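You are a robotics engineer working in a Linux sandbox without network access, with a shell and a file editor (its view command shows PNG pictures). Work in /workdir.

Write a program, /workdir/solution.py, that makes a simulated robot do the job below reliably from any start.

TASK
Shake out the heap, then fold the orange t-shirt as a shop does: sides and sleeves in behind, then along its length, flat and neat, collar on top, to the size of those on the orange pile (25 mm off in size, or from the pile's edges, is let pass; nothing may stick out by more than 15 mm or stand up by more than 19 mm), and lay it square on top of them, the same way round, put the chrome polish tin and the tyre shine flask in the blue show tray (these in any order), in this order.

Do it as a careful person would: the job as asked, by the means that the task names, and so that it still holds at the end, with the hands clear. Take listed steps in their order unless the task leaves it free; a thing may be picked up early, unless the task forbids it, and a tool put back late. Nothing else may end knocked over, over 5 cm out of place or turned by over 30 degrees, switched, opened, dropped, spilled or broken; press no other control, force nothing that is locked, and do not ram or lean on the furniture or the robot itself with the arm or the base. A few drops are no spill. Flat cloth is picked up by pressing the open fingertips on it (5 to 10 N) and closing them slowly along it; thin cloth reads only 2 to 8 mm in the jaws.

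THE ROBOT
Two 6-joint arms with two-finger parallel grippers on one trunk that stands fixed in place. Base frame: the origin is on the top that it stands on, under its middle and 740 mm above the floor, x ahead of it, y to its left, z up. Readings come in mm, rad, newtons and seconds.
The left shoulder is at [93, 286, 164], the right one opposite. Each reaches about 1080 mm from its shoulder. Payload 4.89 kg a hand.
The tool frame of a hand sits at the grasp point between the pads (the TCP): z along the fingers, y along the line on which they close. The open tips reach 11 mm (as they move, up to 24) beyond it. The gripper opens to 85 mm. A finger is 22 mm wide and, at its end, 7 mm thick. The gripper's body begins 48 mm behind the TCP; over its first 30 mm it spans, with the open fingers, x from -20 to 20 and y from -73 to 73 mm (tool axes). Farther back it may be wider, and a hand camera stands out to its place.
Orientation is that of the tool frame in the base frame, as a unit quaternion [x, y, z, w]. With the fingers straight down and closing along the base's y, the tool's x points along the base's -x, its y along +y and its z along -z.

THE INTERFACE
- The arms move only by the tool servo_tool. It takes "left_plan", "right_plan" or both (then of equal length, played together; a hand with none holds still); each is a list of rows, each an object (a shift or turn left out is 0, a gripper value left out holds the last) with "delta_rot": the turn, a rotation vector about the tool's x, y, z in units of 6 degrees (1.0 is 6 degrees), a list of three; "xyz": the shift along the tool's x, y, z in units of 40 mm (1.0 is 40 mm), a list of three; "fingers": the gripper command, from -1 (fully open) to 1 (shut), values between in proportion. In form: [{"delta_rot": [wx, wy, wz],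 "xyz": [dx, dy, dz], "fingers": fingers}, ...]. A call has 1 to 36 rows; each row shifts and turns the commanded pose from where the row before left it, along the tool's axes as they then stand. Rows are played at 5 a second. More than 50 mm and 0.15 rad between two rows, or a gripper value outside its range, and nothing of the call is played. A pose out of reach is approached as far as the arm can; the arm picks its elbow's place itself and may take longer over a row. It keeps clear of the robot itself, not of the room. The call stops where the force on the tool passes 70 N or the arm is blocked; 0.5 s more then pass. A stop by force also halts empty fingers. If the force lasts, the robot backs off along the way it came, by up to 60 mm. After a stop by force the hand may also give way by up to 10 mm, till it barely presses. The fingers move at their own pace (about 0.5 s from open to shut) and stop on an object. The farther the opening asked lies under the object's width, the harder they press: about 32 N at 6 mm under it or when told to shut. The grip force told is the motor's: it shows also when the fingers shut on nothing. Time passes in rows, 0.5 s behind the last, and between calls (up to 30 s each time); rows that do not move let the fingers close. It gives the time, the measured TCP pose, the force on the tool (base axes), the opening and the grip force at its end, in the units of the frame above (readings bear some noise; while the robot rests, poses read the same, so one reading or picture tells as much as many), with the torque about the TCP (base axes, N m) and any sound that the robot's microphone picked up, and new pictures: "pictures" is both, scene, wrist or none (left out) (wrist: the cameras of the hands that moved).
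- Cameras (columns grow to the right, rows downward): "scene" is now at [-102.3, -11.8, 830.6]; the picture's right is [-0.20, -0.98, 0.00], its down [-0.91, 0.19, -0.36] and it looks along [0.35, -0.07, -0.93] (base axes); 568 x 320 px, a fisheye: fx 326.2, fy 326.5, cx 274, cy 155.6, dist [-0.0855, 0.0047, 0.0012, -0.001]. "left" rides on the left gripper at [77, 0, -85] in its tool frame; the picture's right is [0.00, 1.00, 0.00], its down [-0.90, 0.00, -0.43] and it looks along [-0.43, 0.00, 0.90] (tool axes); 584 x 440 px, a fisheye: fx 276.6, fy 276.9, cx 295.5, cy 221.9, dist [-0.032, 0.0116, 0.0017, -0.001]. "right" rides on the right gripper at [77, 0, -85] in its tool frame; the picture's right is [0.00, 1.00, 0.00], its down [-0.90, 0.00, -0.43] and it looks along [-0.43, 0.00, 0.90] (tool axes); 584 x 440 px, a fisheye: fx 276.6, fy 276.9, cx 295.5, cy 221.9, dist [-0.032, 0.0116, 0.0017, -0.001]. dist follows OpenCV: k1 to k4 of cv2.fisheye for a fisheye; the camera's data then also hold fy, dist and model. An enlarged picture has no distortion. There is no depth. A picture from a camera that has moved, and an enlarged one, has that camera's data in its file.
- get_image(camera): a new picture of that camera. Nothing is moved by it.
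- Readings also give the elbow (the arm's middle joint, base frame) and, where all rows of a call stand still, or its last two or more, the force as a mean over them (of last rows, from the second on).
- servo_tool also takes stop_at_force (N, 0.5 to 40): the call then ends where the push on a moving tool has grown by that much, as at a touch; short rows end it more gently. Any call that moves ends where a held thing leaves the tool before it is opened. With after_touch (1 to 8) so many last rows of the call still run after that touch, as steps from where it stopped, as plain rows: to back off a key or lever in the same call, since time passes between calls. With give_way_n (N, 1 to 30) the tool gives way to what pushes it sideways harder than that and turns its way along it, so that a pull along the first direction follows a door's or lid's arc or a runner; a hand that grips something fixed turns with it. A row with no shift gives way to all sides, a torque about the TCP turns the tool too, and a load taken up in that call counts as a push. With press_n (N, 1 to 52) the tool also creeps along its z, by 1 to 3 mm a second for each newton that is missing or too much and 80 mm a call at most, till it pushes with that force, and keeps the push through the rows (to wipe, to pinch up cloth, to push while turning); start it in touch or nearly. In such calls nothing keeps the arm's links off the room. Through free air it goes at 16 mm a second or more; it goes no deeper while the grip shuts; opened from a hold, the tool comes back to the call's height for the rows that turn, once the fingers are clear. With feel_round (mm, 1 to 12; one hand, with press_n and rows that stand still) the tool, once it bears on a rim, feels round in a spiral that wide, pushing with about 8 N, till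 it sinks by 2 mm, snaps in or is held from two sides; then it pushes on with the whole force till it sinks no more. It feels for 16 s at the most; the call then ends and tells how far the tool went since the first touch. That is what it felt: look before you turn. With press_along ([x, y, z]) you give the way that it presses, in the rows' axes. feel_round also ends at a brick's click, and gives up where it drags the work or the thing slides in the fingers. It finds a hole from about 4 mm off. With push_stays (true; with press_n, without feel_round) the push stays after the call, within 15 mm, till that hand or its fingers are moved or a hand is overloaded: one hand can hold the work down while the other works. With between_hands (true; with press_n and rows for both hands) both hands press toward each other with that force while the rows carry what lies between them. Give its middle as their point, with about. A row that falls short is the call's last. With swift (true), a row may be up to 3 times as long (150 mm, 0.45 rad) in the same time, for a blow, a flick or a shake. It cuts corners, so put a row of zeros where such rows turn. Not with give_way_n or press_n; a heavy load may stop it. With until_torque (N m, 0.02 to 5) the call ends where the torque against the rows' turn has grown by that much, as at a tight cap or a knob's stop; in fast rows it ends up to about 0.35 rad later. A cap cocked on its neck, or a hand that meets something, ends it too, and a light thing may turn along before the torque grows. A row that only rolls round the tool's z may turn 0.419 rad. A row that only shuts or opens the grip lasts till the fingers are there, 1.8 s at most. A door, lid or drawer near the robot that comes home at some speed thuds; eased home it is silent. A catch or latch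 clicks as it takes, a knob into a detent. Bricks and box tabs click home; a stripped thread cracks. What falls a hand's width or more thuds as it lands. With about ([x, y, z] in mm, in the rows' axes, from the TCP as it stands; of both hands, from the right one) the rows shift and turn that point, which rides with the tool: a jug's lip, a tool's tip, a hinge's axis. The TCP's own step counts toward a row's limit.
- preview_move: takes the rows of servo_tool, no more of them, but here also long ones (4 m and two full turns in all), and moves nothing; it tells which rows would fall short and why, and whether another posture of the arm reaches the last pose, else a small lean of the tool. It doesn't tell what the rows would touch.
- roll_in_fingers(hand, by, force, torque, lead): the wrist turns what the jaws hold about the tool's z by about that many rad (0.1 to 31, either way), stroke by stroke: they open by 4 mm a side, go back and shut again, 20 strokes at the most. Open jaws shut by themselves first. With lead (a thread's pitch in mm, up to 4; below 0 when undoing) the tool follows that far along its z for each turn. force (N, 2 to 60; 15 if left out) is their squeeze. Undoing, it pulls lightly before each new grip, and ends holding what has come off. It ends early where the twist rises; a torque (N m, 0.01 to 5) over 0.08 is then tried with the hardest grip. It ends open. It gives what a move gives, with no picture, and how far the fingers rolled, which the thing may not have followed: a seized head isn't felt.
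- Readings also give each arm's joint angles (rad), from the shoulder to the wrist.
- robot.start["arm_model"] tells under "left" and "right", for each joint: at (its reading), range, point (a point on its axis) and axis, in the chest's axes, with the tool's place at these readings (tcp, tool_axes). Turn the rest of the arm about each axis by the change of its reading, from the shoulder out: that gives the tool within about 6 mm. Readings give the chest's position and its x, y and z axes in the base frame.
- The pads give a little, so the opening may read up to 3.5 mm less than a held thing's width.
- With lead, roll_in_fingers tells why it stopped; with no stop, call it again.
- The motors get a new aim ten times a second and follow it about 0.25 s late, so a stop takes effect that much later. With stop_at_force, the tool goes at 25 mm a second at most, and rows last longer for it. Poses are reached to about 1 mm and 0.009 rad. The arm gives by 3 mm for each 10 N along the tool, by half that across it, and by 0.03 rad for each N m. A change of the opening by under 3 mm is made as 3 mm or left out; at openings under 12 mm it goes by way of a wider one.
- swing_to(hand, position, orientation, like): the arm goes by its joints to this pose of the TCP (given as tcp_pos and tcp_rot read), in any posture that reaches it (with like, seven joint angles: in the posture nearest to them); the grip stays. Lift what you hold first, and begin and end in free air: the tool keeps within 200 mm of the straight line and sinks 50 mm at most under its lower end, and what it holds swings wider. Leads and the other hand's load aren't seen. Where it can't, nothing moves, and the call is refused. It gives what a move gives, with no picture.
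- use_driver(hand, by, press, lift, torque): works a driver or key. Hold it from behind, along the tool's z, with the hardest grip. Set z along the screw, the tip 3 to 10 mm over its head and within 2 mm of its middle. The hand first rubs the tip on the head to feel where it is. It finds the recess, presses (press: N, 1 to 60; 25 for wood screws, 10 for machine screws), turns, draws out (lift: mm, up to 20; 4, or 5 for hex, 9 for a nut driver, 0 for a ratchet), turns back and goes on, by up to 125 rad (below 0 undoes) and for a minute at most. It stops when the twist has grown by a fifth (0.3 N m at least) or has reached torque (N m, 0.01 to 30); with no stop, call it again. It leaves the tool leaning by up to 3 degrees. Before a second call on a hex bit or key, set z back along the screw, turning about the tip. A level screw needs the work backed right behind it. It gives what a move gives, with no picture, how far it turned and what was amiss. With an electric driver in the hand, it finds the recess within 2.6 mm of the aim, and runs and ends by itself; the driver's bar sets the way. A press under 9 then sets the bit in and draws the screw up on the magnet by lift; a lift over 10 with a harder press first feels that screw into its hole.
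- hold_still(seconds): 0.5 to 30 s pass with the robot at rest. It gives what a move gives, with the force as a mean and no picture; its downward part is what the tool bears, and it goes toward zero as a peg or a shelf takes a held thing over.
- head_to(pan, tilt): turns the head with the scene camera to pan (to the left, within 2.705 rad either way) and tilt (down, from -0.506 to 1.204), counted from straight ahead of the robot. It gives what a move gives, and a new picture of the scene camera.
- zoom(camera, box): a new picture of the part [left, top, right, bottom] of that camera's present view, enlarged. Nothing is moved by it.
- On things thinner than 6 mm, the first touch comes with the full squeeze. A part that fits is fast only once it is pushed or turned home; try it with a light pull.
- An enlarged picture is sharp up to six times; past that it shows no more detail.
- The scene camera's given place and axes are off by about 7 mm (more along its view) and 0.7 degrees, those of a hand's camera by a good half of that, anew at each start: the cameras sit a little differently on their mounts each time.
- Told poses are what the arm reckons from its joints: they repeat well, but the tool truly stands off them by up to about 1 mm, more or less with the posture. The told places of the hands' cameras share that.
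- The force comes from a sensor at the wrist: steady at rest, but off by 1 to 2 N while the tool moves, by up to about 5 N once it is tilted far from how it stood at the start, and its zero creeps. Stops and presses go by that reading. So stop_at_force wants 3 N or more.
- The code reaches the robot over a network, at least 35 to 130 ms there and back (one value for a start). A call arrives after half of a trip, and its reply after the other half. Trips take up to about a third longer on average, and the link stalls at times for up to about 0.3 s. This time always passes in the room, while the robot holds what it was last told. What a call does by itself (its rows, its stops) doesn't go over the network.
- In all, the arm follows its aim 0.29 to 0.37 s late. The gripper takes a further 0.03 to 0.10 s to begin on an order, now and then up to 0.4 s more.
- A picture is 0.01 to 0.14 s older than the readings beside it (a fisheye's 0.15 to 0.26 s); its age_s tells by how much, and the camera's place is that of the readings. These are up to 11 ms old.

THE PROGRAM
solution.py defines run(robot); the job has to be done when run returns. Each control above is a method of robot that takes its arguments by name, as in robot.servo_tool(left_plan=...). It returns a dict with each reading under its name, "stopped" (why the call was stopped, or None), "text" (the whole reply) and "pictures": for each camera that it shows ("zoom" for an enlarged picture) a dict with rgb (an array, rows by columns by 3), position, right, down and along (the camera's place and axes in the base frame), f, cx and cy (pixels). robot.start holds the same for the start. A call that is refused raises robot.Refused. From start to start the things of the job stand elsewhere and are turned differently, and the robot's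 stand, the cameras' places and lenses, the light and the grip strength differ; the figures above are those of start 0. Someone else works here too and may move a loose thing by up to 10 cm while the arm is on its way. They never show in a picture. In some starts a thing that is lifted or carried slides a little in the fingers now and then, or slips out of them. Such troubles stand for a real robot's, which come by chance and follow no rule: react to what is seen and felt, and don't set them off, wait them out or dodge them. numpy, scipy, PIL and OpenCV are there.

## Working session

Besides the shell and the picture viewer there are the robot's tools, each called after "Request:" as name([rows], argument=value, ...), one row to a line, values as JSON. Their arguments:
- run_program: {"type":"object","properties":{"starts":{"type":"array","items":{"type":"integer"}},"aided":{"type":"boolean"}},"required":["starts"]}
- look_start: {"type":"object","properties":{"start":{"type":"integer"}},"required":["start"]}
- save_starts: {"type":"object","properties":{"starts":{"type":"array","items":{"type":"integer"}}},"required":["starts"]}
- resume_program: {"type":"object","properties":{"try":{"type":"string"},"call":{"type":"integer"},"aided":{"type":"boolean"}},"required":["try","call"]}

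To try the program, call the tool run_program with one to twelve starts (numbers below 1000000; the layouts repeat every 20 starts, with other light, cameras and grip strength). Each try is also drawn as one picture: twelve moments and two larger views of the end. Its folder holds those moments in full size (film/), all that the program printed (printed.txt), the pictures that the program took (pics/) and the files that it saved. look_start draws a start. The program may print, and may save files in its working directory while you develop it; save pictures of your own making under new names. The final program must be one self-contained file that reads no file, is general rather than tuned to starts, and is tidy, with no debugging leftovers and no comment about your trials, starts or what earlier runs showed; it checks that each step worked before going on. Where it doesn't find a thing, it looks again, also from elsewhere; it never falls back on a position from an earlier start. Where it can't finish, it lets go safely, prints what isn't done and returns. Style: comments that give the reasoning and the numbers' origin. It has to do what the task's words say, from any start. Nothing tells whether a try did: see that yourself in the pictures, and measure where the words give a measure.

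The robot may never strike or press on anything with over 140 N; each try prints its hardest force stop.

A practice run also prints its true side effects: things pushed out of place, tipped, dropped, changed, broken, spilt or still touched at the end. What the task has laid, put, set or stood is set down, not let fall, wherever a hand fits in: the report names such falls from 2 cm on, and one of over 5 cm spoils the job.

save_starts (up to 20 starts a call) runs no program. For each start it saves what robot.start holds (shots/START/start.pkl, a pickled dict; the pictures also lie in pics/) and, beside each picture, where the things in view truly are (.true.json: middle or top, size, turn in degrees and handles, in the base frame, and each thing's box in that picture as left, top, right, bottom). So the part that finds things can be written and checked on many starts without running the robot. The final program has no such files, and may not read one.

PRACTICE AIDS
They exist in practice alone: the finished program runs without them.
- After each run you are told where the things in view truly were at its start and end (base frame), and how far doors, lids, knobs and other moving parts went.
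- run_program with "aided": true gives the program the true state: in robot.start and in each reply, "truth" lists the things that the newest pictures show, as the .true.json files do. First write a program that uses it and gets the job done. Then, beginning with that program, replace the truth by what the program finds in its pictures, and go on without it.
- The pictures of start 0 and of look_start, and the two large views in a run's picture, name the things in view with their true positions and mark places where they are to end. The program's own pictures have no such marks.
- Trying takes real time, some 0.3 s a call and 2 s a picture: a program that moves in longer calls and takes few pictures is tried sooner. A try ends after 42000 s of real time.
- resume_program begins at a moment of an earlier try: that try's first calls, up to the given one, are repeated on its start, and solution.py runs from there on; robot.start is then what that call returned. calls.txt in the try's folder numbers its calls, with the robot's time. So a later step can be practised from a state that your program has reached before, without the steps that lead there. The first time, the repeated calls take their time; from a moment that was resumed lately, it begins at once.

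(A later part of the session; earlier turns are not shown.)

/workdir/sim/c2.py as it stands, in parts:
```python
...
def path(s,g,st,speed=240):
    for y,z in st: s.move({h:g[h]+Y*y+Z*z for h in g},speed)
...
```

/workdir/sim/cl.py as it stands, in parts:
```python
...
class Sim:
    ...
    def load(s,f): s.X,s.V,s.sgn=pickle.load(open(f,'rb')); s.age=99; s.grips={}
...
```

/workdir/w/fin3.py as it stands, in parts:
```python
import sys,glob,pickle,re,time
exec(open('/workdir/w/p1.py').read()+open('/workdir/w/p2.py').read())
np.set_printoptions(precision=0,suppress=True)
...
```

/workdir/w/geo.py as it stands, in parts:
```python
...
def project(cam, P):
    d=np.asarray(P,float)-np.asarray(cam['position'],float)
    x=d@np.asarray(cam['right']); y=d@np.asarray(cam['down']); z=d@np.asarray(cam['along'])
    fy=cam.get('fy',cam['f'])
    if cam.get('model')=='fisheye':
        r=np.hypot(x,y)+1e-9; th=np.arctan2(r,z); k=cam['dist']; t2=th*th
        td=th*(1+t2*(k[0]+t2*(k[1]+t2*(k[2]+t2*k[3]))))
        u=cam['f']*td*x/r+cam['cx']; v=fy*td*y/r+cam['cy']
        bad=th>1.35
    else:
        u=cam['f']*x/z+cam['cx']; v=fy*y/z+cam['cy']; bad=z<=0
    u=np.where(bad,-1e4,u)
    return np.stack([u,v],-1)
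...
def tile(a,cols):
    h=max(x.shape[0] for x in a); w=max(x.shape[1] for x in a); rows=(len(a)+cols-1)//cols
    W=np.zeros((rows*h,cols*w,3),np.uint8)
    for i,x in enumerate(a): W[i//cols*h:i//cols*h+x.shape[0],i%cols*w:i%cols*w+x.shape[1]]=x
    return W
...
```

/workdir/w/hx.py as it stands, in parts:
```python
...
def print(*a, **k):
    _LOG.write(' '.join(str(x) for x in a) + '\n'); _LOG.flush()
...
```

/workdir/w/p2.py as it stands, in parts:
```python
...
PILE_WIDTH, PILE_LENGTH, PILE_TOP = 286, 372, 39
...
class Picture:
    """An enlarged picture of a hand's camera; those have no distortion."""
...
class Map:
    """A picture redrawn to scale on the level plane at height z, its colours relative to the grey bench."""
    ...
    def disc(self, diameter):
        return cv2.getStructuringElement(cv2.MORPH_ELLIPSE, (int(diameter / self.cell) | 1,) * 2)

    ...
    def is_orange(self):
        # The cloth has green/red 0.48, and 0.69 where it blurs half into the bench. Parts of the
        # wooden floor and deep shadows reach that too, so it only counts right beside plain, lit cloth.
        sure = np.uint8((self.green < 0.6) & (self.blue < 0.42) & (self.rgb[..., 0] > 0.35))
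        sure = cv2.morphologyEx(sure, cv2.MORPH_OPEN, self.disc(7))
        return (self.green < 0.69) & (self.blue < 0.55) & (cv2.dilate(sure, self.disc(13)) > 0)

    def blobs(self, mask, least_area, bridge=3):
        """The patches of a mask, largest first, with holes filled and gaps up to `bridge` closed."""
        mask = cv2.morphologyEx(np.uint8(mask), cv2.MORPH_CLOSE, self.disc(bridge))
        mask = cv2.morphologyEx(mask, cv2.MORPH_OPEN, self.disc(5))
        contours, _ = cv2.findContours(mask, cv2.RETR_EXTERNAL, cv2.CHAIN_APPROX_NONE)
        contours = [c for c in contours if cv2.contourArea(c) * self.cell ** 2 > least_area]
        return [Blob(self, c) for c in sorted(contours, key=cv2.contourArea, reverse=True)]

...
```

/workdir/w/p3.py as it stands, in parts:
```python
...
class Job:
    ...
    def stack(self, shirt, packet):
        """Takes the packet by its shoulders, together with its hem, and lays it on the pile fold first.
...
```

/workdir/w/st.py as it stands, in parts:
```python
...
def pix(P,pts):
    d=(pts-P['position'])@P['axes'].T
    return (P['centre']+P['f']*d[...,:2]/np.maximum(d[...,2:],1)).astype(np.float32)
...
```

View /workdir/w/t.png

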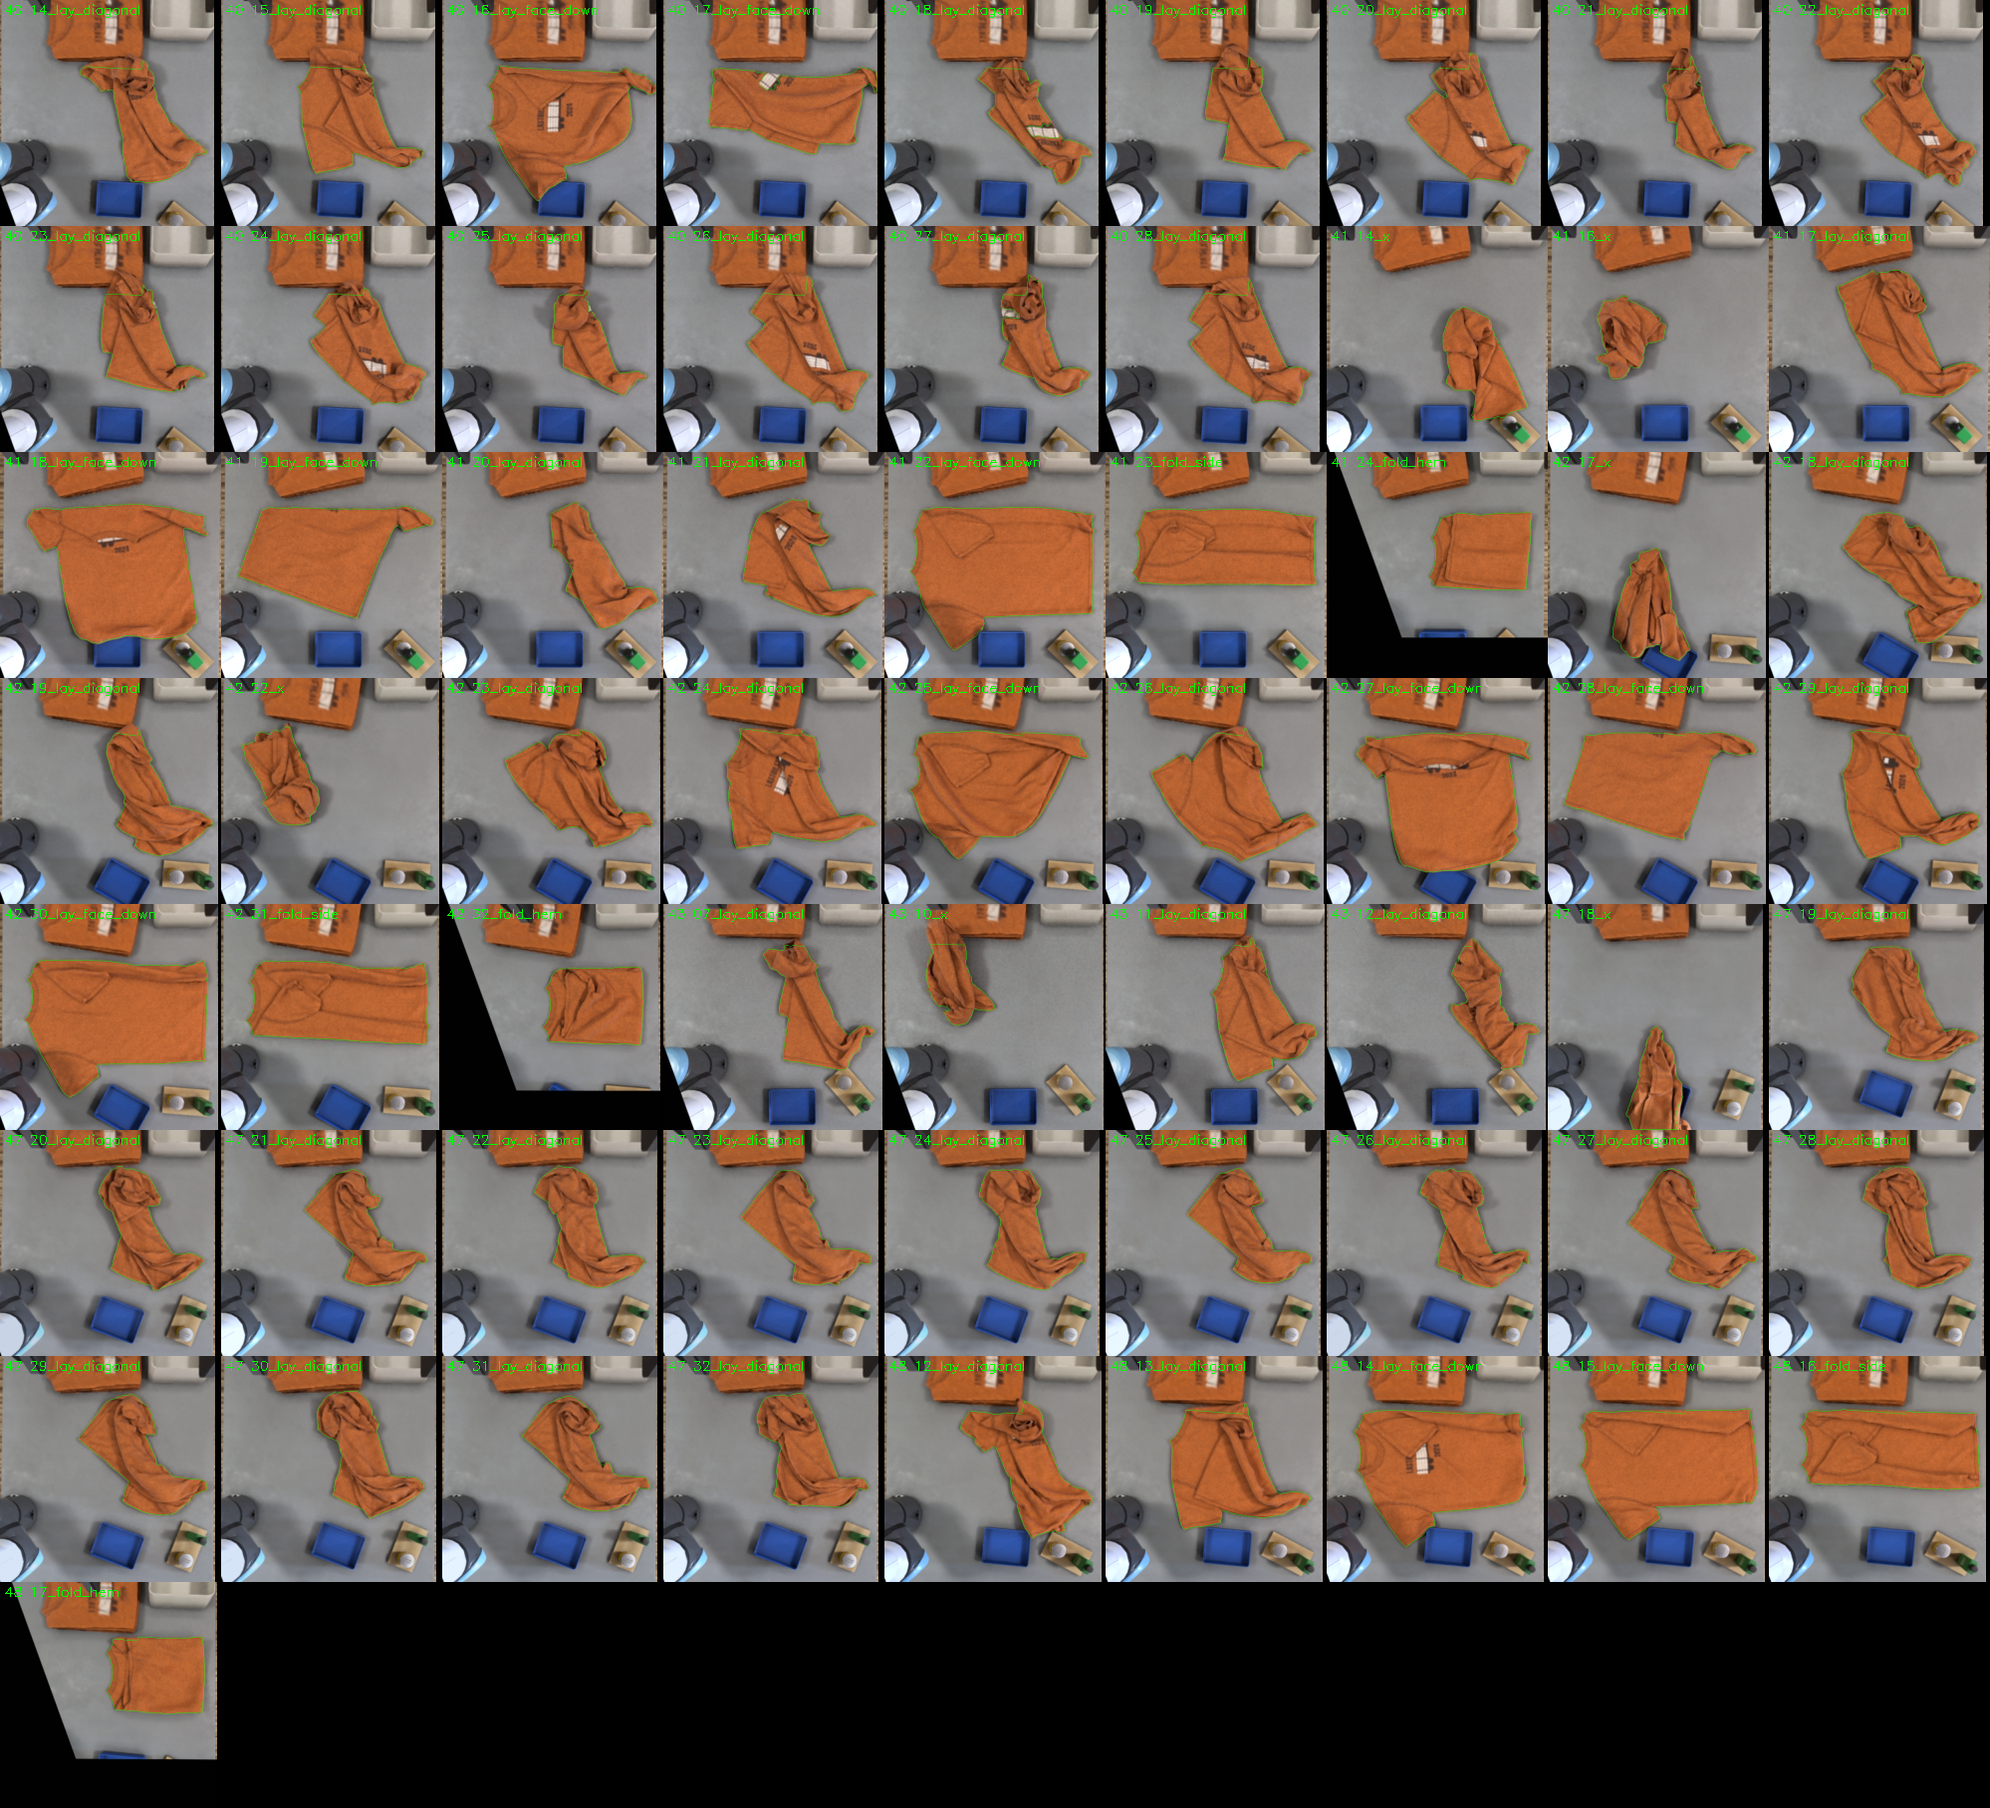

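```bash
cd /workdir && for s in 40 41 42 47 48; do echo "### $s"; grep -E "^as_folded|== stack|== fold_hem" runs/019_start$s/log.txt | cut -c1-150 | grep -B1 "==" | grep as_folded; awk '/== stack/{f=1} f&&/servo_tool  [67] /&&/\| R/{print; f=0}' runs/019_start$s/log.txt | cut -c1-200; done; python3 - <<'EOF'
import sys,glob,pickle,os
sys.path.insert(0,'/workdir/w')
from geo import tile
from st import pix
import numpy as np, cv2
ims=[]
for s,k in ((40,11),(41,11),(41,30),(42,12),(42,39),(47,13),(48,11),(48,25)):
    f=f'/workdir/runs/019_start{s}/st_{k:02d}_stack.pkl'
    two=pickle.load(open(f,'rb')); P=two[1]; c=(two[0]['position'][:2]+two[1]['position'][:2])/2+[60,0]
    g=np.stack(np.meshgrid(np.arange(230,-230,-1.),np.arange(250,-250,-1.),indexing='ij'),-1)+c
    im=cv2.remap(P['rgb'],pix(P,np.dstack([g,np.full(g.shape[:2],55)])),None,cv2.INTER_CUBIC)[:,:,::-1].copy()
    im=np.uint8(np.clip(im*1.25,0,255)); cv2.putText(im,f'{s} {k}',(4,14),0,0.5,(0,255,0),1); ims.append(im)
cv2.imwrite('/workdir/w/t.png',tile(ims,4))
EOF
```

```text
### 40
as_folded Box([550.3 -96.7] -1.8deg 272x669) 9 collar off -9
as_folded Box([552.2 -60. ] -1.8deg 269x671) 8 collar off -5
as_folded Box([ 423.8 -238.6] -181.6deg 279x357) 6 collar off -2
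 89 servo_tool  6 wall   1.7 t=178.0 | L [867.   21.6 439.6] y0 l0 w85.0 g0 F[-0.1  0.3 -0.2] | R [  59.7 -480.2  389.8] y45 l0 w85.0 g0 F[-0.4  0.1 -0.1] 
### 41
as_folded Box([ 570.4 -119. ] -3.3deg 285x685) 14 collar off -16
as_folded Box([ 435.7 -295.1] -181.6deg 288x382) 8 collar off -7
as_folded Box([ 579.9 -118.3] -0.9deg 277x681) 15 collar off -24
as_folded Box([ 436.2 -296.1] -183.0deg 279x375) 7 collar off -20
 81 servo_tool  7 wall   1.7 t=158.3 | L [939.7   5.1 440.3] y0 l0 w85.0 g0 F[-0.2  0.2  0.6] | R [  59.7 -480.1  389.9] y45 l0 w85.0 g0 F[1.  0.7 1.1] 
292 servo_tool  7 wall   1.7 t=634.4 | L [938.6  -0.  439.8] y0 l0 w84.7 g0 F[-0.7  0.6 -0.4] | R [  60.1 -480.2  390.3] y45 l0 w85.0 g0 F[0.3 0.1 0.3] 
### 42
as_folded Box([ 582.8 -114.9] -0.0deg 280x674) 18 collar off -11
as_folded Box([ 459.  -290.3] -182.2deg 282x363) 9 collar off -5
as_folded Box([ 571.  -115.9] -3.3deg 285x676) 20 collar off -14
as_folded Box([ 455.2 -288.1] -180.7deg 285x374) 9 collar off -6
 81 servo_tool  6 wall   1.6 t=164.4 | L [923.  -15.5 440.9] y0 l0 w85.0 g0 F[-0.6  0.2  0.7] | R [  60.4 -479.1  389.4] y45 l0 w85.0 g0 F[-0.9 -0.2 -0.4] 
368 servo_tool  6 wall   1.6 t=803.3 | L [918.3 -18.7 438.1] y0 l0 w85.0 g0 F[-0.3  0.3  0.1] | R [  60.3 -480.3  389.8] y44 l0 w85.0 g0 F[-0.8 -0.4 -1.1] 
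### 47
as_folded Box([ 602.9 -119. ] -3.1deg 286x672) 8 collar off -12
as_folded Box([ 518.4 -292.3] -180.8deg 287x363) 11 collar off -9
 81 servo_tool  6 wall   1.5 t=156.9 | L [965.7 -26.1 439.6] y0 l0 w85.0 g0 F[ 0.2 -0.1  0.1] | R [  60.5 -480.   390.3] y44 l0 w85.0 g0 F[-0.5 -0.5  0.4] 
### 48
as_folded Box([ 588.6 -110.3] 0.3deg 272x681) 21 collar off -9
as_folded Box([ 461.1 -288.4] -181.4deg 278x363) 5 collar off -2
as_folded Box([ 589.1 -132.4] -1.9deg 281x670) 12 collar off -0
as_folded Box([ 463.2 -290.4] -181.8deg 281x371) 5 collar off 2
 81 servo_tool  6 wall   1.4 t=153.4 | L [914.6   1.5 440.9] y0 l0 w85.0 g0 F[-0.5 -0.6  0.1] | R [  60.4 -479.3  390. ] y44 l0 w85.0 g0 F[-0.7 -0.1 -1.4] 
233 servo_tool  6 wall   1.6 t=481.4 | L [908.4 -12.3 439.8] y0 l0 w84.9 g0 F[-0.1 -0.6  0.3] | R [  60.8 -479.2  390.8] y45 l0 w85.0 g0 F[-0.7  0.1 -0.9] 
```

View /workdir/w/t.png

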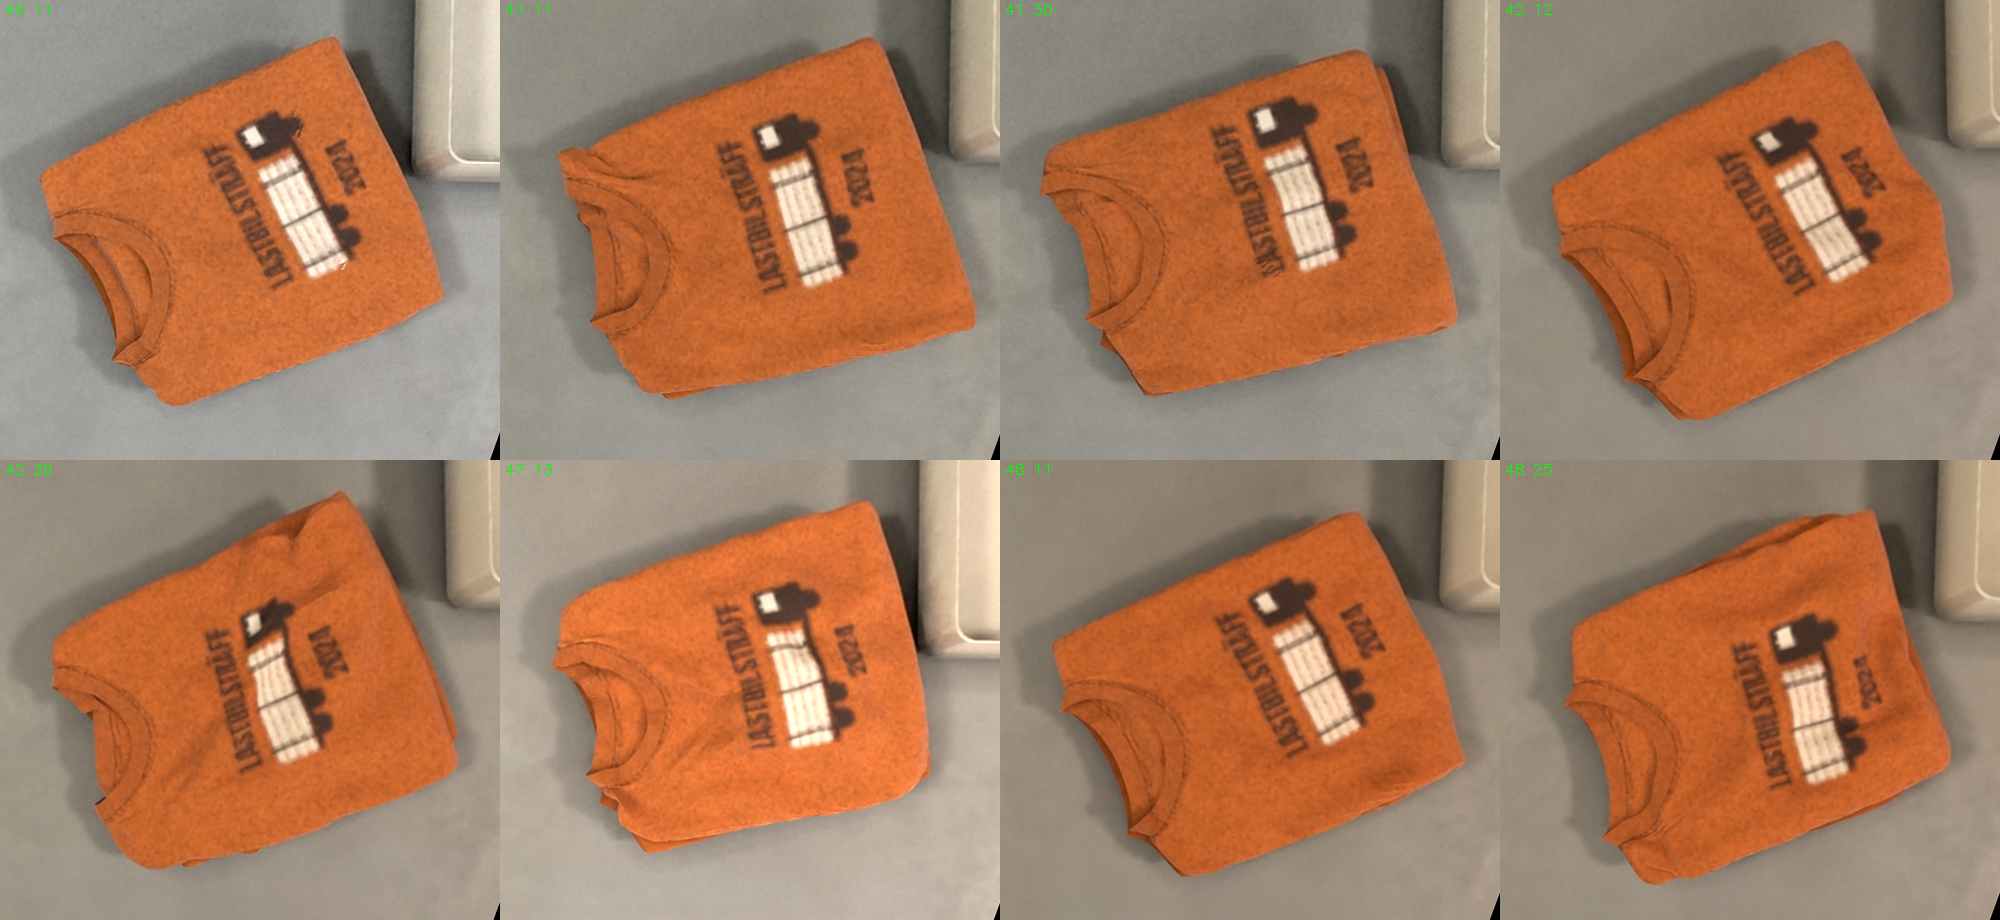

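```bash
cd /workdir && cat > w/cyc.py <<'EOF'
import sys,glob,re
for d in sorted(glob.glob('/workdir/runs/'+sys.argv[1])):
    L=open(d+'/log.txt').read().split('\n'); print('###',d[-8:]); T=None; out=''; cur=''
    for i,l in enumerate(L):
        if l.startswith('      T '): T=l[8:]
        if l.startswith('== shake_out'): out=''; cur='s'; k=0
        if cur and 'servo_tool' in l:
            k+=1
            if k==3: out+=' L'+re.search(r'L (\[.*?\])',l).group(1)+re.search(r' w([\d.]+)',l).group(0)
            if k==4: out+=' hang'+re.search(r' w([\d.]+)',l).group(0)
        if l.startswith('== lay_diagonal'):
            p=[x for x in L[i-3:i] if 'servo' in x][-1]; out+=' R'+re.search(r'R (\[.*?\])',p).group(1)+re.search(r' w([\d.]+)',p).group(0)+' span '+l.split('(')[1][:3]
        if l.startswith('  -> find_shirt') and cur:
            import numpy as np
            c=np.array(eval(T[:T.index(']]')+2]))[:,:2]
            print(re.sub(r'\s+',' ',out),'| hems',c[0],c[1],'slv',c[2],c[3],re.search(r'area \d+',l).group(0)); cur=''
EOF
python3 w/cyc.py '019_*'
```

```text
### _start40
 L[ 426.4 -123. 1.2] w7.7 hang w7.3 R[ 422.4 -366.3 0.8] w4.9 span 735 | hems [ 365 -412] [439 -67] slv [ 592 -224] [366  23] area 116955
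 L[848. 106.9 44.6] w4.5 hang w3.1 R[ 518.2 -166.6 2.1] w6.3 span 669 | hems [ 254 -144] [ 360 -371] slv [602 -94] [680  57] area 95492
 L[662. 29.2 1.7] w6.3 hang w5.9 R[ 365.3 -260.9 2.7] w3.8 span 735 | hems [458 -35] [ 354 -399] slv [306  21] [ 622 -171] area 114372
 L[ 654. -426.7 3.8] w8.4 hang w7.3 R[ 462.8 -257.2 1.6] w5.6 span 735 | hems [650   9] [ 617 -211] slv [491 -40] [ 250 -323] area 71579
 L[ 362.5 -400.3 1.1] w3.8 hang w3.5 R[ 488.5 -314.4 1.5] w4.9 span 735 | hems [339 -80] [ 377 -398] slv [518 -10] [671 -93] area 85709
 L[ 375. -395.6 -0. ] w4.9 hang w4.9 R[ 410.3 -332.5 2.5] w3.8 span 735 | hems [663 -39] [ 603 -163] slv [474  54] [ 247 -352] area 117470
 L[ 300.7 -350.6 7.3] w8.8 hang w7.7 R[ 423.9 -226.7 -0.9] w3.8 span 735 | hems [ 392 -148] [ 368 -394] slv [511 -93] [ 663 -178] area 57665
 L[ 372.4 -391.2 -0. ] w4.5 hang w3.8 R[ 448.6 -352.7 1.9] w4.9 span 735 | hems [634 -29] [ 617 -170] slv [473   6] [ 256 -361] area 99888
 L[ 364.2 -397.6 3.2] w5.2 hang w4.5 R[ 359.7 -212.7 -0.1] w4.5 span 735 | hems [366 -46] [ 366 -407] slv [489 -18] [674 -90] area 86339
 L[ 377. -390.8 0.3] w4.5 hang w4.5 R[ 490.8 -364.2 1.7] w3.8 span 735 | hems [604  20] [ 617 -153] slv [484  18] [ 325 -368] area 108132
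 L[ 304. -344.9 5. ] w8.4 hang w7.7 R[ 488.2 -259.3 -1. ] w3.5 span 735 | hems [ 421 -115] [ 363 -405] slv [523 -54] [ 614 -140] area 61602
 L[ 372.3 -387.2 -0.1] w3.8 hang w3.8 R[ 436.4 -365.4 1.8] w4.5 span 735 | hems [625  30] [ 618 -180] slv [477  37] [ 254 -357] area 115922
 L[ 301.6 -342.5 5. ] w7.3 hang w6.3 R[ 445.6 -271. -0.6] w3.1 span 735 | hems [412 -82] [ 373 -408] slv [536 -86] [ 644 -168] area 68409
 L[ 377.9 -392.6 -0. ] w4.5 hang w4.5 R[ 480.2 -415.1 2. ] w5.9 span 735 | hems [600  45] [ 617 -181] slv [477  35] [ 288 -356] area 112770
### _start41
 L[ 476.8 -173. 1.1] w6.4 hang w6.1 R[ 491. -446. 0.2] w4.3 span 735 | hems [ 386 -468] [448 -95] slv [ 599 -268] [344  27] area 136032
 L[902.2 88.4 45.5] w5.2 hang w4.9 R[ 537.6 -219.3 10.8] w11.6 span 663 | hems [ 511 -229] [ 552 -198] slv [ 207 -254] [ 323 -210] area 81969
 L[ 615.6 -187. 1.7] w3.5 hang w2.9 | hems [411  19] [557 -81] slv [568 -87] [498   7] area 51345
 L[376.8 82.2 8.3] w4.9 hang w4.3 R[ 527.1 -275.4 2.4] w4.1 span 720 | hems [ 673 -208] [542  -9] slv [ 390 -462] [682  64] area 128594
 L[ 681.5 -454. 0. ] w2.9 hang w2.3 R[ 500.3 -408.6 4.2] w7.5 span 735 | hems [ 410 -433] [ 415 -145] slv [ 599 -220] [ 407 -421] area 84078
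 L[698. -99.3 1.6] w4.3 hang w4.3 R[ 573.3 -407.7 1.3] w5.2 span 735 | hems [ 399 -474] [402 -59] slv [ 646 -150] [477  25] area 112196
### _start42
 L[ 478.1 -172.4 1.3] w6.8 hang w6.5 R[ 449.7 -429.9 -0.2] w4.8 span 735 | hems [ 372 -464] [ 445 -125] slv [ 583 -267] [357  43] area 137423
 L[912. 69.5 44.9] w4.8 hang w4.8 R[ 545.3 -263.2 3.7] w6.0 span 710 | hems [231  30] [497 -90] slv [ 180 -122] [359 -27] area 74826
 L[561.7 -80.9 0.1] w4.0 hang w3.5 R[ 566.5 -205.1 6. ] w7.5 span 649 | hems [580  51] [ 590 -257] slv [ 490 -224] [ 222 -259] area 122892
 L[683.8 -45.6 2. ] w4.5 hang w4.0 R[ 402.6 -370.1 1.9] w6.8 span 735 | hems [ 665 -153] [ 604 -141] slv [ 291 -205] [ 368 -132] area 90765
 L[ 689.4 -103.1 2.9] w8.5 hang w7.2 R[ 428.6 -196.9 3.6] w7.5 span 671 | hems [460   8] [428  52] slv [751  78] [689  81] area 65904
 L[407. 7.1 7.7] w6.5 hang w5.2 R[ 510. -196.1 2.3] w3.5 span 653 | hems [ 653 -257] [ 535 -150] slv [ 395 -450] [605  80] area 123302
 L[ 392.3 -450.4 -0.1] w3.2 hang w3.2 R[ 534.3 -389.1 1.2] w4.5 span 735 | hems [ 393 -461] [ 431 -110] slv [ 597 -232] [322  48] area 153558
 L[ 653.4 -424.5 0.2] w3.5 hang w3.5 R[ 475.1 -377.1 2.8] w4.5 span 735 | hems [ 605 -252] [ 532 -203] slv [ 384 -456] [563 140] area 159853
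 L[ 673.1 -444. 0.3] w4.0 hang w3.5 R[ 423.6 -382.3 3.1] w6.5 span 735 | hems [ 371 -441] [443 -94] slv [ 602 -229] [286 -42] area 137166
### _start43
 L[475.9 -73.9 1.5] w6.7 hang w6.7 R[ 452.8 -290.5 1.8] w6.7 span 735 | hems [ 439 -346] [ 466 -120] slv [ 687 -162] [399  64] area 126099
 L[536.1 -12.8 2.2] w6.0 hang w5.3 R[ 520.8 -260.7 2.6] w4.3 span 735 | hems [ 454 -356] [353 -25] slv [728  -7] [547 -18] area 90616
 L[744.9 29.9 -0.1] w4.8 hang w4.8 R[ 609.7 -210.5 1.5] w6.7 span 735 | hems [542 105] [805 144] slv [522 148] [555  15] area 46658
 L[552.9 23.5 0. ] w3.6 hang w3.6 R[ 433.1 -244. 3.6] w8.4 span 735 | hems [442 -23] [ 460 -349] slv [293 -59] [ 689 -135] area 113627
 L[737.9 -43.7 2.2] w4.1 hang w4.1 R[515.3 -86.1 4.1] w6.7 span 651 | hems [561 -44] [ 346 -294] slv [ 459 -172] [ 705 -131] area 74956
### _start47
 L[ 474.4 -174.6 2. ] w6.2 hang w5.9 R[ 460. -387. 0.7] w3.9 span 735 | hems [ 463 -450] [ 457 -129] slv [ 658 -250] [382  58] area 130619
 L[948.3 67.1 42.6] w3.1 hang w3.1 R[ 516.2 -257.3 4.7] w4.3 span 723 | hems [276 -79] [297 -85] slv [  62 -204] [ 155 -122] area 53925
 L[460.9 -94.8 0.5] w4.7 hang w3.5 R[ 518.5 -275.9 3.7] w6.2 span 735 | hems [781 -54] [ 740 -109] slv [ 368 -214] [ 373 -151] area 105147
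 L[ 435.5 -454.5 0.8] w5.1 hang w4.7 R[ 481.2 -315.5 1.5] w3.9 span 735 | hems [ 334 -274] [ 374 -333] slv [ 662 -216] [704 -62] area 88634
 L[ 442.8 -434.2 0.5] w4.7 hang w4.3 R[ 503.5 -332.8 0.8] w7.4 span 735 | hems [ 767 -156] [ 774 -185] slv [ 437 -270] [ 368 -176] area 90139
 L[ 455.2 -445.2 0.7] w5.5 hang w5.1 R[ 501.9 -352.2 1.5] w3.5 span 735 | hems [ 345 -270] [ 390 -311] slv [726 -42] [716 -79] area 88218
 L[ 442. -434.7 0.4] w3.5 hang w3.1 R[ 525.9 -359.4 1.1] w5.9 span 735 | hems [ 781 -139] [ 760 -124] slv [ 409 -272] [ 366 -197] area 94133
 L[ 450.5 -454. 0.7] w5.1 hang w4.3 R[ 565.9 -372.1 -0. ] w4.3 span 735 | hems [ 337 -295] [ 377 -301] slv [718 -44] [708 -76] area 91019
 L[ 452.9 -427.4 3. ] w4.7 hang w4.3 R[ 562.2 -334. 1.9] w6.6 span 735 | hems [ 757 -173] [ 758 -136] slv [ 432 -288] [ 404 -189] area 88776
 L[ 453.7 -442.7 0.6] w7.0 hang w5.9 R[ 519.4 -358.5 -0.3] w3.1 span 735 | hems [ 345 -313] [ 382 -305] slv [728 -40] [704 -80] area 85601
 L[ 450. -434. 2.9] w4.3 hang w3.9 R[ 527.6 -360.2 1.5] w7.0 span 735 | hems [ 776 -159] [740 -81] slv [ 411 -269] [ 393 -161] area 92853
 L[ 455.4 -455.6 0.7] w4.7 hang w3.9 R[ 496.1 -322.3 4. ] w3.9 span 735 | hems [ 344 -243] [ 366 -301] slv [735 -57] [709 -49] area 88951
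 L[ 434. -425.6 2.1] w6.2 hang w5.9 R[ 434.5 -302.1 4.6] w7.4 span 735 | hems [ 769 -135] [ 774 -151] slv [ 429 -304] [ 381 -168] area 98653
 L[ 444.5 -449.3 0.8] w6.6 hang w5.9 R[ 483.4 -332.5 1.4] w3.9 span 735 | hems [ 332 -260] [ 367 -330] slv [727 -48] [691 -52] area 95820
 L[ 442.9 -433.8 2.1] w4.3 hang w3.9 R[ 526.1 -341.8 -0.3] w6.2 span 735 | hems [ 762 -135] [ 764 -181] slv [ 432 -305] [ 391 -159] area 95100
 L[ 454.3 -451.6 0.3] w3.9 hang w3.1 R[ 552. -389.6 1.3] w3.9 span 735 | hems [ 414 -255] [ 373 -356] slv [709 -40] [680 -47] area 95449
### _start48
 L[ 477. -172.6 1.2] w5.9 hang w5.3 R[ 419.8 -428.4 0.4] w3.7 span 735 | hems [ 411 -456] [437 -95] slv [ 596 -251] [362  51] area 137351
 L[897.2 77.4 46.2] w5.9 hang w4.3 R[ 487.6 -227.7 2.9] w5.3 span 689 | hems [ 260 -234] [ 303 -345] slv [ 656 -171] [692  28] area 110448
 L[687. 9.6 2.5] w4.7 hang w4.7 R[ 406.1 -411.9 3.2] w5.3 span 735 | hems [405 -15] [ 390 -423] slv [311  33] [ 629 -198] area 146187
```

```bash
cd /workdir && cat > w/hm.py <<'EOF'
# hm.py run start:snap ... -> height maps in the pile's frame
import sys,glob,pickle,re,time
exec(open('/workdir/w/p1.py').read()+open('/workdir/w/p2.py').read())
sys.path.insert(0,'/workdir/w')
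from geo import tile
def pic(d):
    P=Picture.__new__(Picture); vars(P).update(d); return P
def relief(pictures, c, sig=3):
    levels = np.arange(PILE_TOP - 4, PILE_TOP + 70, 1.5); matches = []
    for z in levels:
        charts = [Map(p, z, c - 240, c + 240, 1.5) for p in pictures]
        a, b = (shade - cv2.GaussianBlur(shade, (0, 0), 4) for shade in (np.log(c.rgb.sum(-1)) for c in charts))
        ab, aa, bb = (cv2.GaussianBlur(x, (0, 0), 3) for x in (a * b, a * a, b * b))
        matches.append(cv2.GaussianBlur(ab / np.sqrt(aa * bb + 1e-12), (0, 0), sig))
    return levels[np.argmax(matches, 0)] - PILE_TOP, np.max(matches, 0)
ims=[]
for a in sys.argv[2:]:
    s,k=a.split(':'); f=glob.glob(f'/workdir/runs/{sys.argv[1]}_start{s}/st_{int(k):02d}_stack*.pkl')[0]
    two=[pic(x) for x in pickle.load(open(f,'rb'))]; c=(two[0].position[:2]+two[1].position[:2])/2+[60,0]
    H,m=relief(two,c,4); cs=[Map(P,PILE_TOP+16,c-240,c+240,1.5) for P in two]; org=cs[0].blobs(cs[0].is_orange()&cs[1].is_orange(),5e4)[0]
    inner=cv2.erode(np.uint8(org.mask),cs[0].disc(35))>0
    print(a,np.percentile(H[inner],[10,50,75,90,95,99,99.8]))
    col=cv2.applyColorMap(np.uint8(np.clip(H/45,0,1)*255),cv2.COLORMAP_TURBO); col[~org.mask]//=6; col=np.ascontiguousarray(col.transpose(1,0,2)[::-1,::-1]); cv2.putText(col,a,(2,12),0,0.4,(255,255,255),1); ims.append(col)
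cv2.imwrite('/workdir/w/t.png',tile(ims,6))
EOF
python3 w/hm.py 019 40:9 40:11 41:8 41:11 41:27 41:30 42:8 42:12 42:35 42:39 47:8 47:13 48:8 48:11 48:20 48:25
python3 - <<'EOF'
import glob,re,numpy as np
for d in sorted(glob.glob('/workdir/runs/01[79]_*')):
    L=open(d+'/log.txt').read().split('\n')
    for i,l in enumerate(L):
        if l.startswith('== fold_hem') and 'slide' not in L[i+1]:
            j=next(k for k in range(i,len(L)) if L[k].startswith('  -> find_shirt'))
            T=[x for x in L[i:j] if x.startswith('      T ')]; f=lambda t:(np.array(eval(t[8:t.index(']]')+2])),np.array(eval(re.search(r'\]\] (\[.*?\])',t).group(1))))
            (c0,n0),(c1,n1)=f(T[0]),f(T[-1]); g=[x for x in L[i:j] if 'servo' in x][2]
            gv=np.mean([float(x.split()[1]) for x in re.findall(r'[LR] \[(.*?)\]',g)])
            b=next((x for x in L[j:j+4] if x.startswith('as_folded')),'')
            print(d[-11:],'strip',re.findall(r'\d+x\d+',l)[-1],'neck0-grip %.0f'%(n0[1]-gv),'slide',n1[1]-n0[1],'neck1-grip %.0f'%(n1[1]-gv),'hem0',(c0[:2,1]-gv).round(),'hem1',(c1[:2,1]-gv).round(),re.findall(r'w[\d.]+',g),re.findall(r'\d+x\d+',b))
EOF
```

```text
40:9 [ 8.  14.  17.  23.  27.5 30.5 32. ]
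40:11 [ 8.  11.  12.5 15.5 17.  18.5 18.5]
41:8 [21.5 26.  30.5 33.5 35.  44.  45.5]
41:11 [21.5 26.  27.5 30.5 32.  35.  36.5]
41:27 [20.  30.5 36.5 44.  45.5 54.5 62. ]
41:30 [18.5 27.5 30.5 33.5 36.5 38.  60.5]
42:8 [20.  27.5 30.5 39.5 45.5 48.5 50. ]
42:12 [20.  24.5 27.5 32.  35.  36.5 38. ]
42:35 [20.  30.5 41.  50.  59.  65.  68. ]
42:39 [15.5 24.5 29.  32.  33.5 35.  36.5]
47:8 [ 2.  23.  33.5 44.  48.5 51.5 54.5]
47:13 [ 0.5 15.5 23.  30.5 33.5 36.5 39.5]
48:8 [20.  26.  33.5 38.  42.5 50.  53. ]
48:11 [18.5 23.  26.  27.5 30.5 33.5 38. ]
48:20 [12.5 29.  36.5 45.5 48.5 54.5 54.5]
48:25 [11.  24.5 29.  35.  38.  39.5 39.5]
017_start26 strip 283x676 neck0-grip 611 slide -278 neck1-grip 333 hem0 [-34. -25.] hem1 [285. 265.] ['w4.1', 'w6.5'] ['289x363']
017_start33 strip 277x675 neck0-grip 616 slide -288 neck1-grip 328 hem0 [-37. -32.] hem1 [282. 284.] ['w5.3', 'w7.3'] ['277x366']
017_start34 strip 287x677 neck0-grip 617 slide -237 neck1-grip 380 hem0 [-30. -28.] hem1 [337. 344.] ['w6.8', 'w8.0'] ['294x361']
017_start35 strip 273x683 neck0-grip 622 slide -288 neck1-grip 334 hem0 [-17. -29.] hem1 [264. 249.] ['w4.0', 'w5.2'] ['273x372']
017_start37 strip 276x675 neck0-grip 611 slide -277 neck1-grip 334 hem0 [-41. -38.] hem1 [286. 302.] ['w7.5', 'w6.9'] ['279x362']
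017_start39 strip 276x675 neck0-grip 617 slide -266 neck1-grip 351 hem0 [-38. -30.] hem1 [316. 311.] ['w4.8', 'w6.7'] ['282x352']
019_start40 strip 269x671 neck0-grip 614 slide -293 neck1-grip 321 hem0 [-42. -43.] hem1 [267. 281.] ['w6.3', 'w4.9'] ['276x360']
019_start41 strip 285x685 neck0-grip 624 slide -295 neck1-grip 329 hem0 [-20. -32.] hem1 [238. 264.] ['w4.3', 'w4.3'] ['288x382']
019_start41 strip 277x681 neck0-grip 623 slide -285 neck1-grip 338 hem0 [-24. -29.] hem1 [271. 273.] ['w6.1', 'w7.2'] ['283x375']
019_start42 strip 280x674 neck0-grip 609 slide -287 neck1-grip 322 hem0 [-41. -46.] hem1 [273. 284.] ['w6.5', 'w4.5'] ['284x368']
019_start42 strip 285x676 neck0-grip 613 slide -280 neck1-grip 333 hem0 [-35. -38.] hem1 [267. 287.] ['w6.8', 'w5.2'] ['284x376']
019_start43 strip 280x684 neck0-grip 629 slide -287 neck1-grip 342 hem0 [  7. -14.] hem1 [225. -43.] ['w3.6', 'w85.0'] ['275x413']
019_start47 strip 286x672 neck0-grip 617 slide -292 neck1-grip 325 hem0 [-33. -38.] hem1 [254. 288.] ['w4.3', 'w6.2'] ['287x365']
019_start48 strip 272x681 neck0-grip 619 slide -287 neck1-grip 332 hem0 [-32. -27.] hem1 [278. 267.] ['w4.7', 'w6.5'] ['279x367']
019_start48 strip 281x670 neck0-grip 605 slide -281 neck1-grip 324 hem0 [ 36. -21.] hem1 [201. 279.] ['w4.7', 'w4.7'] ['279x368']
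```

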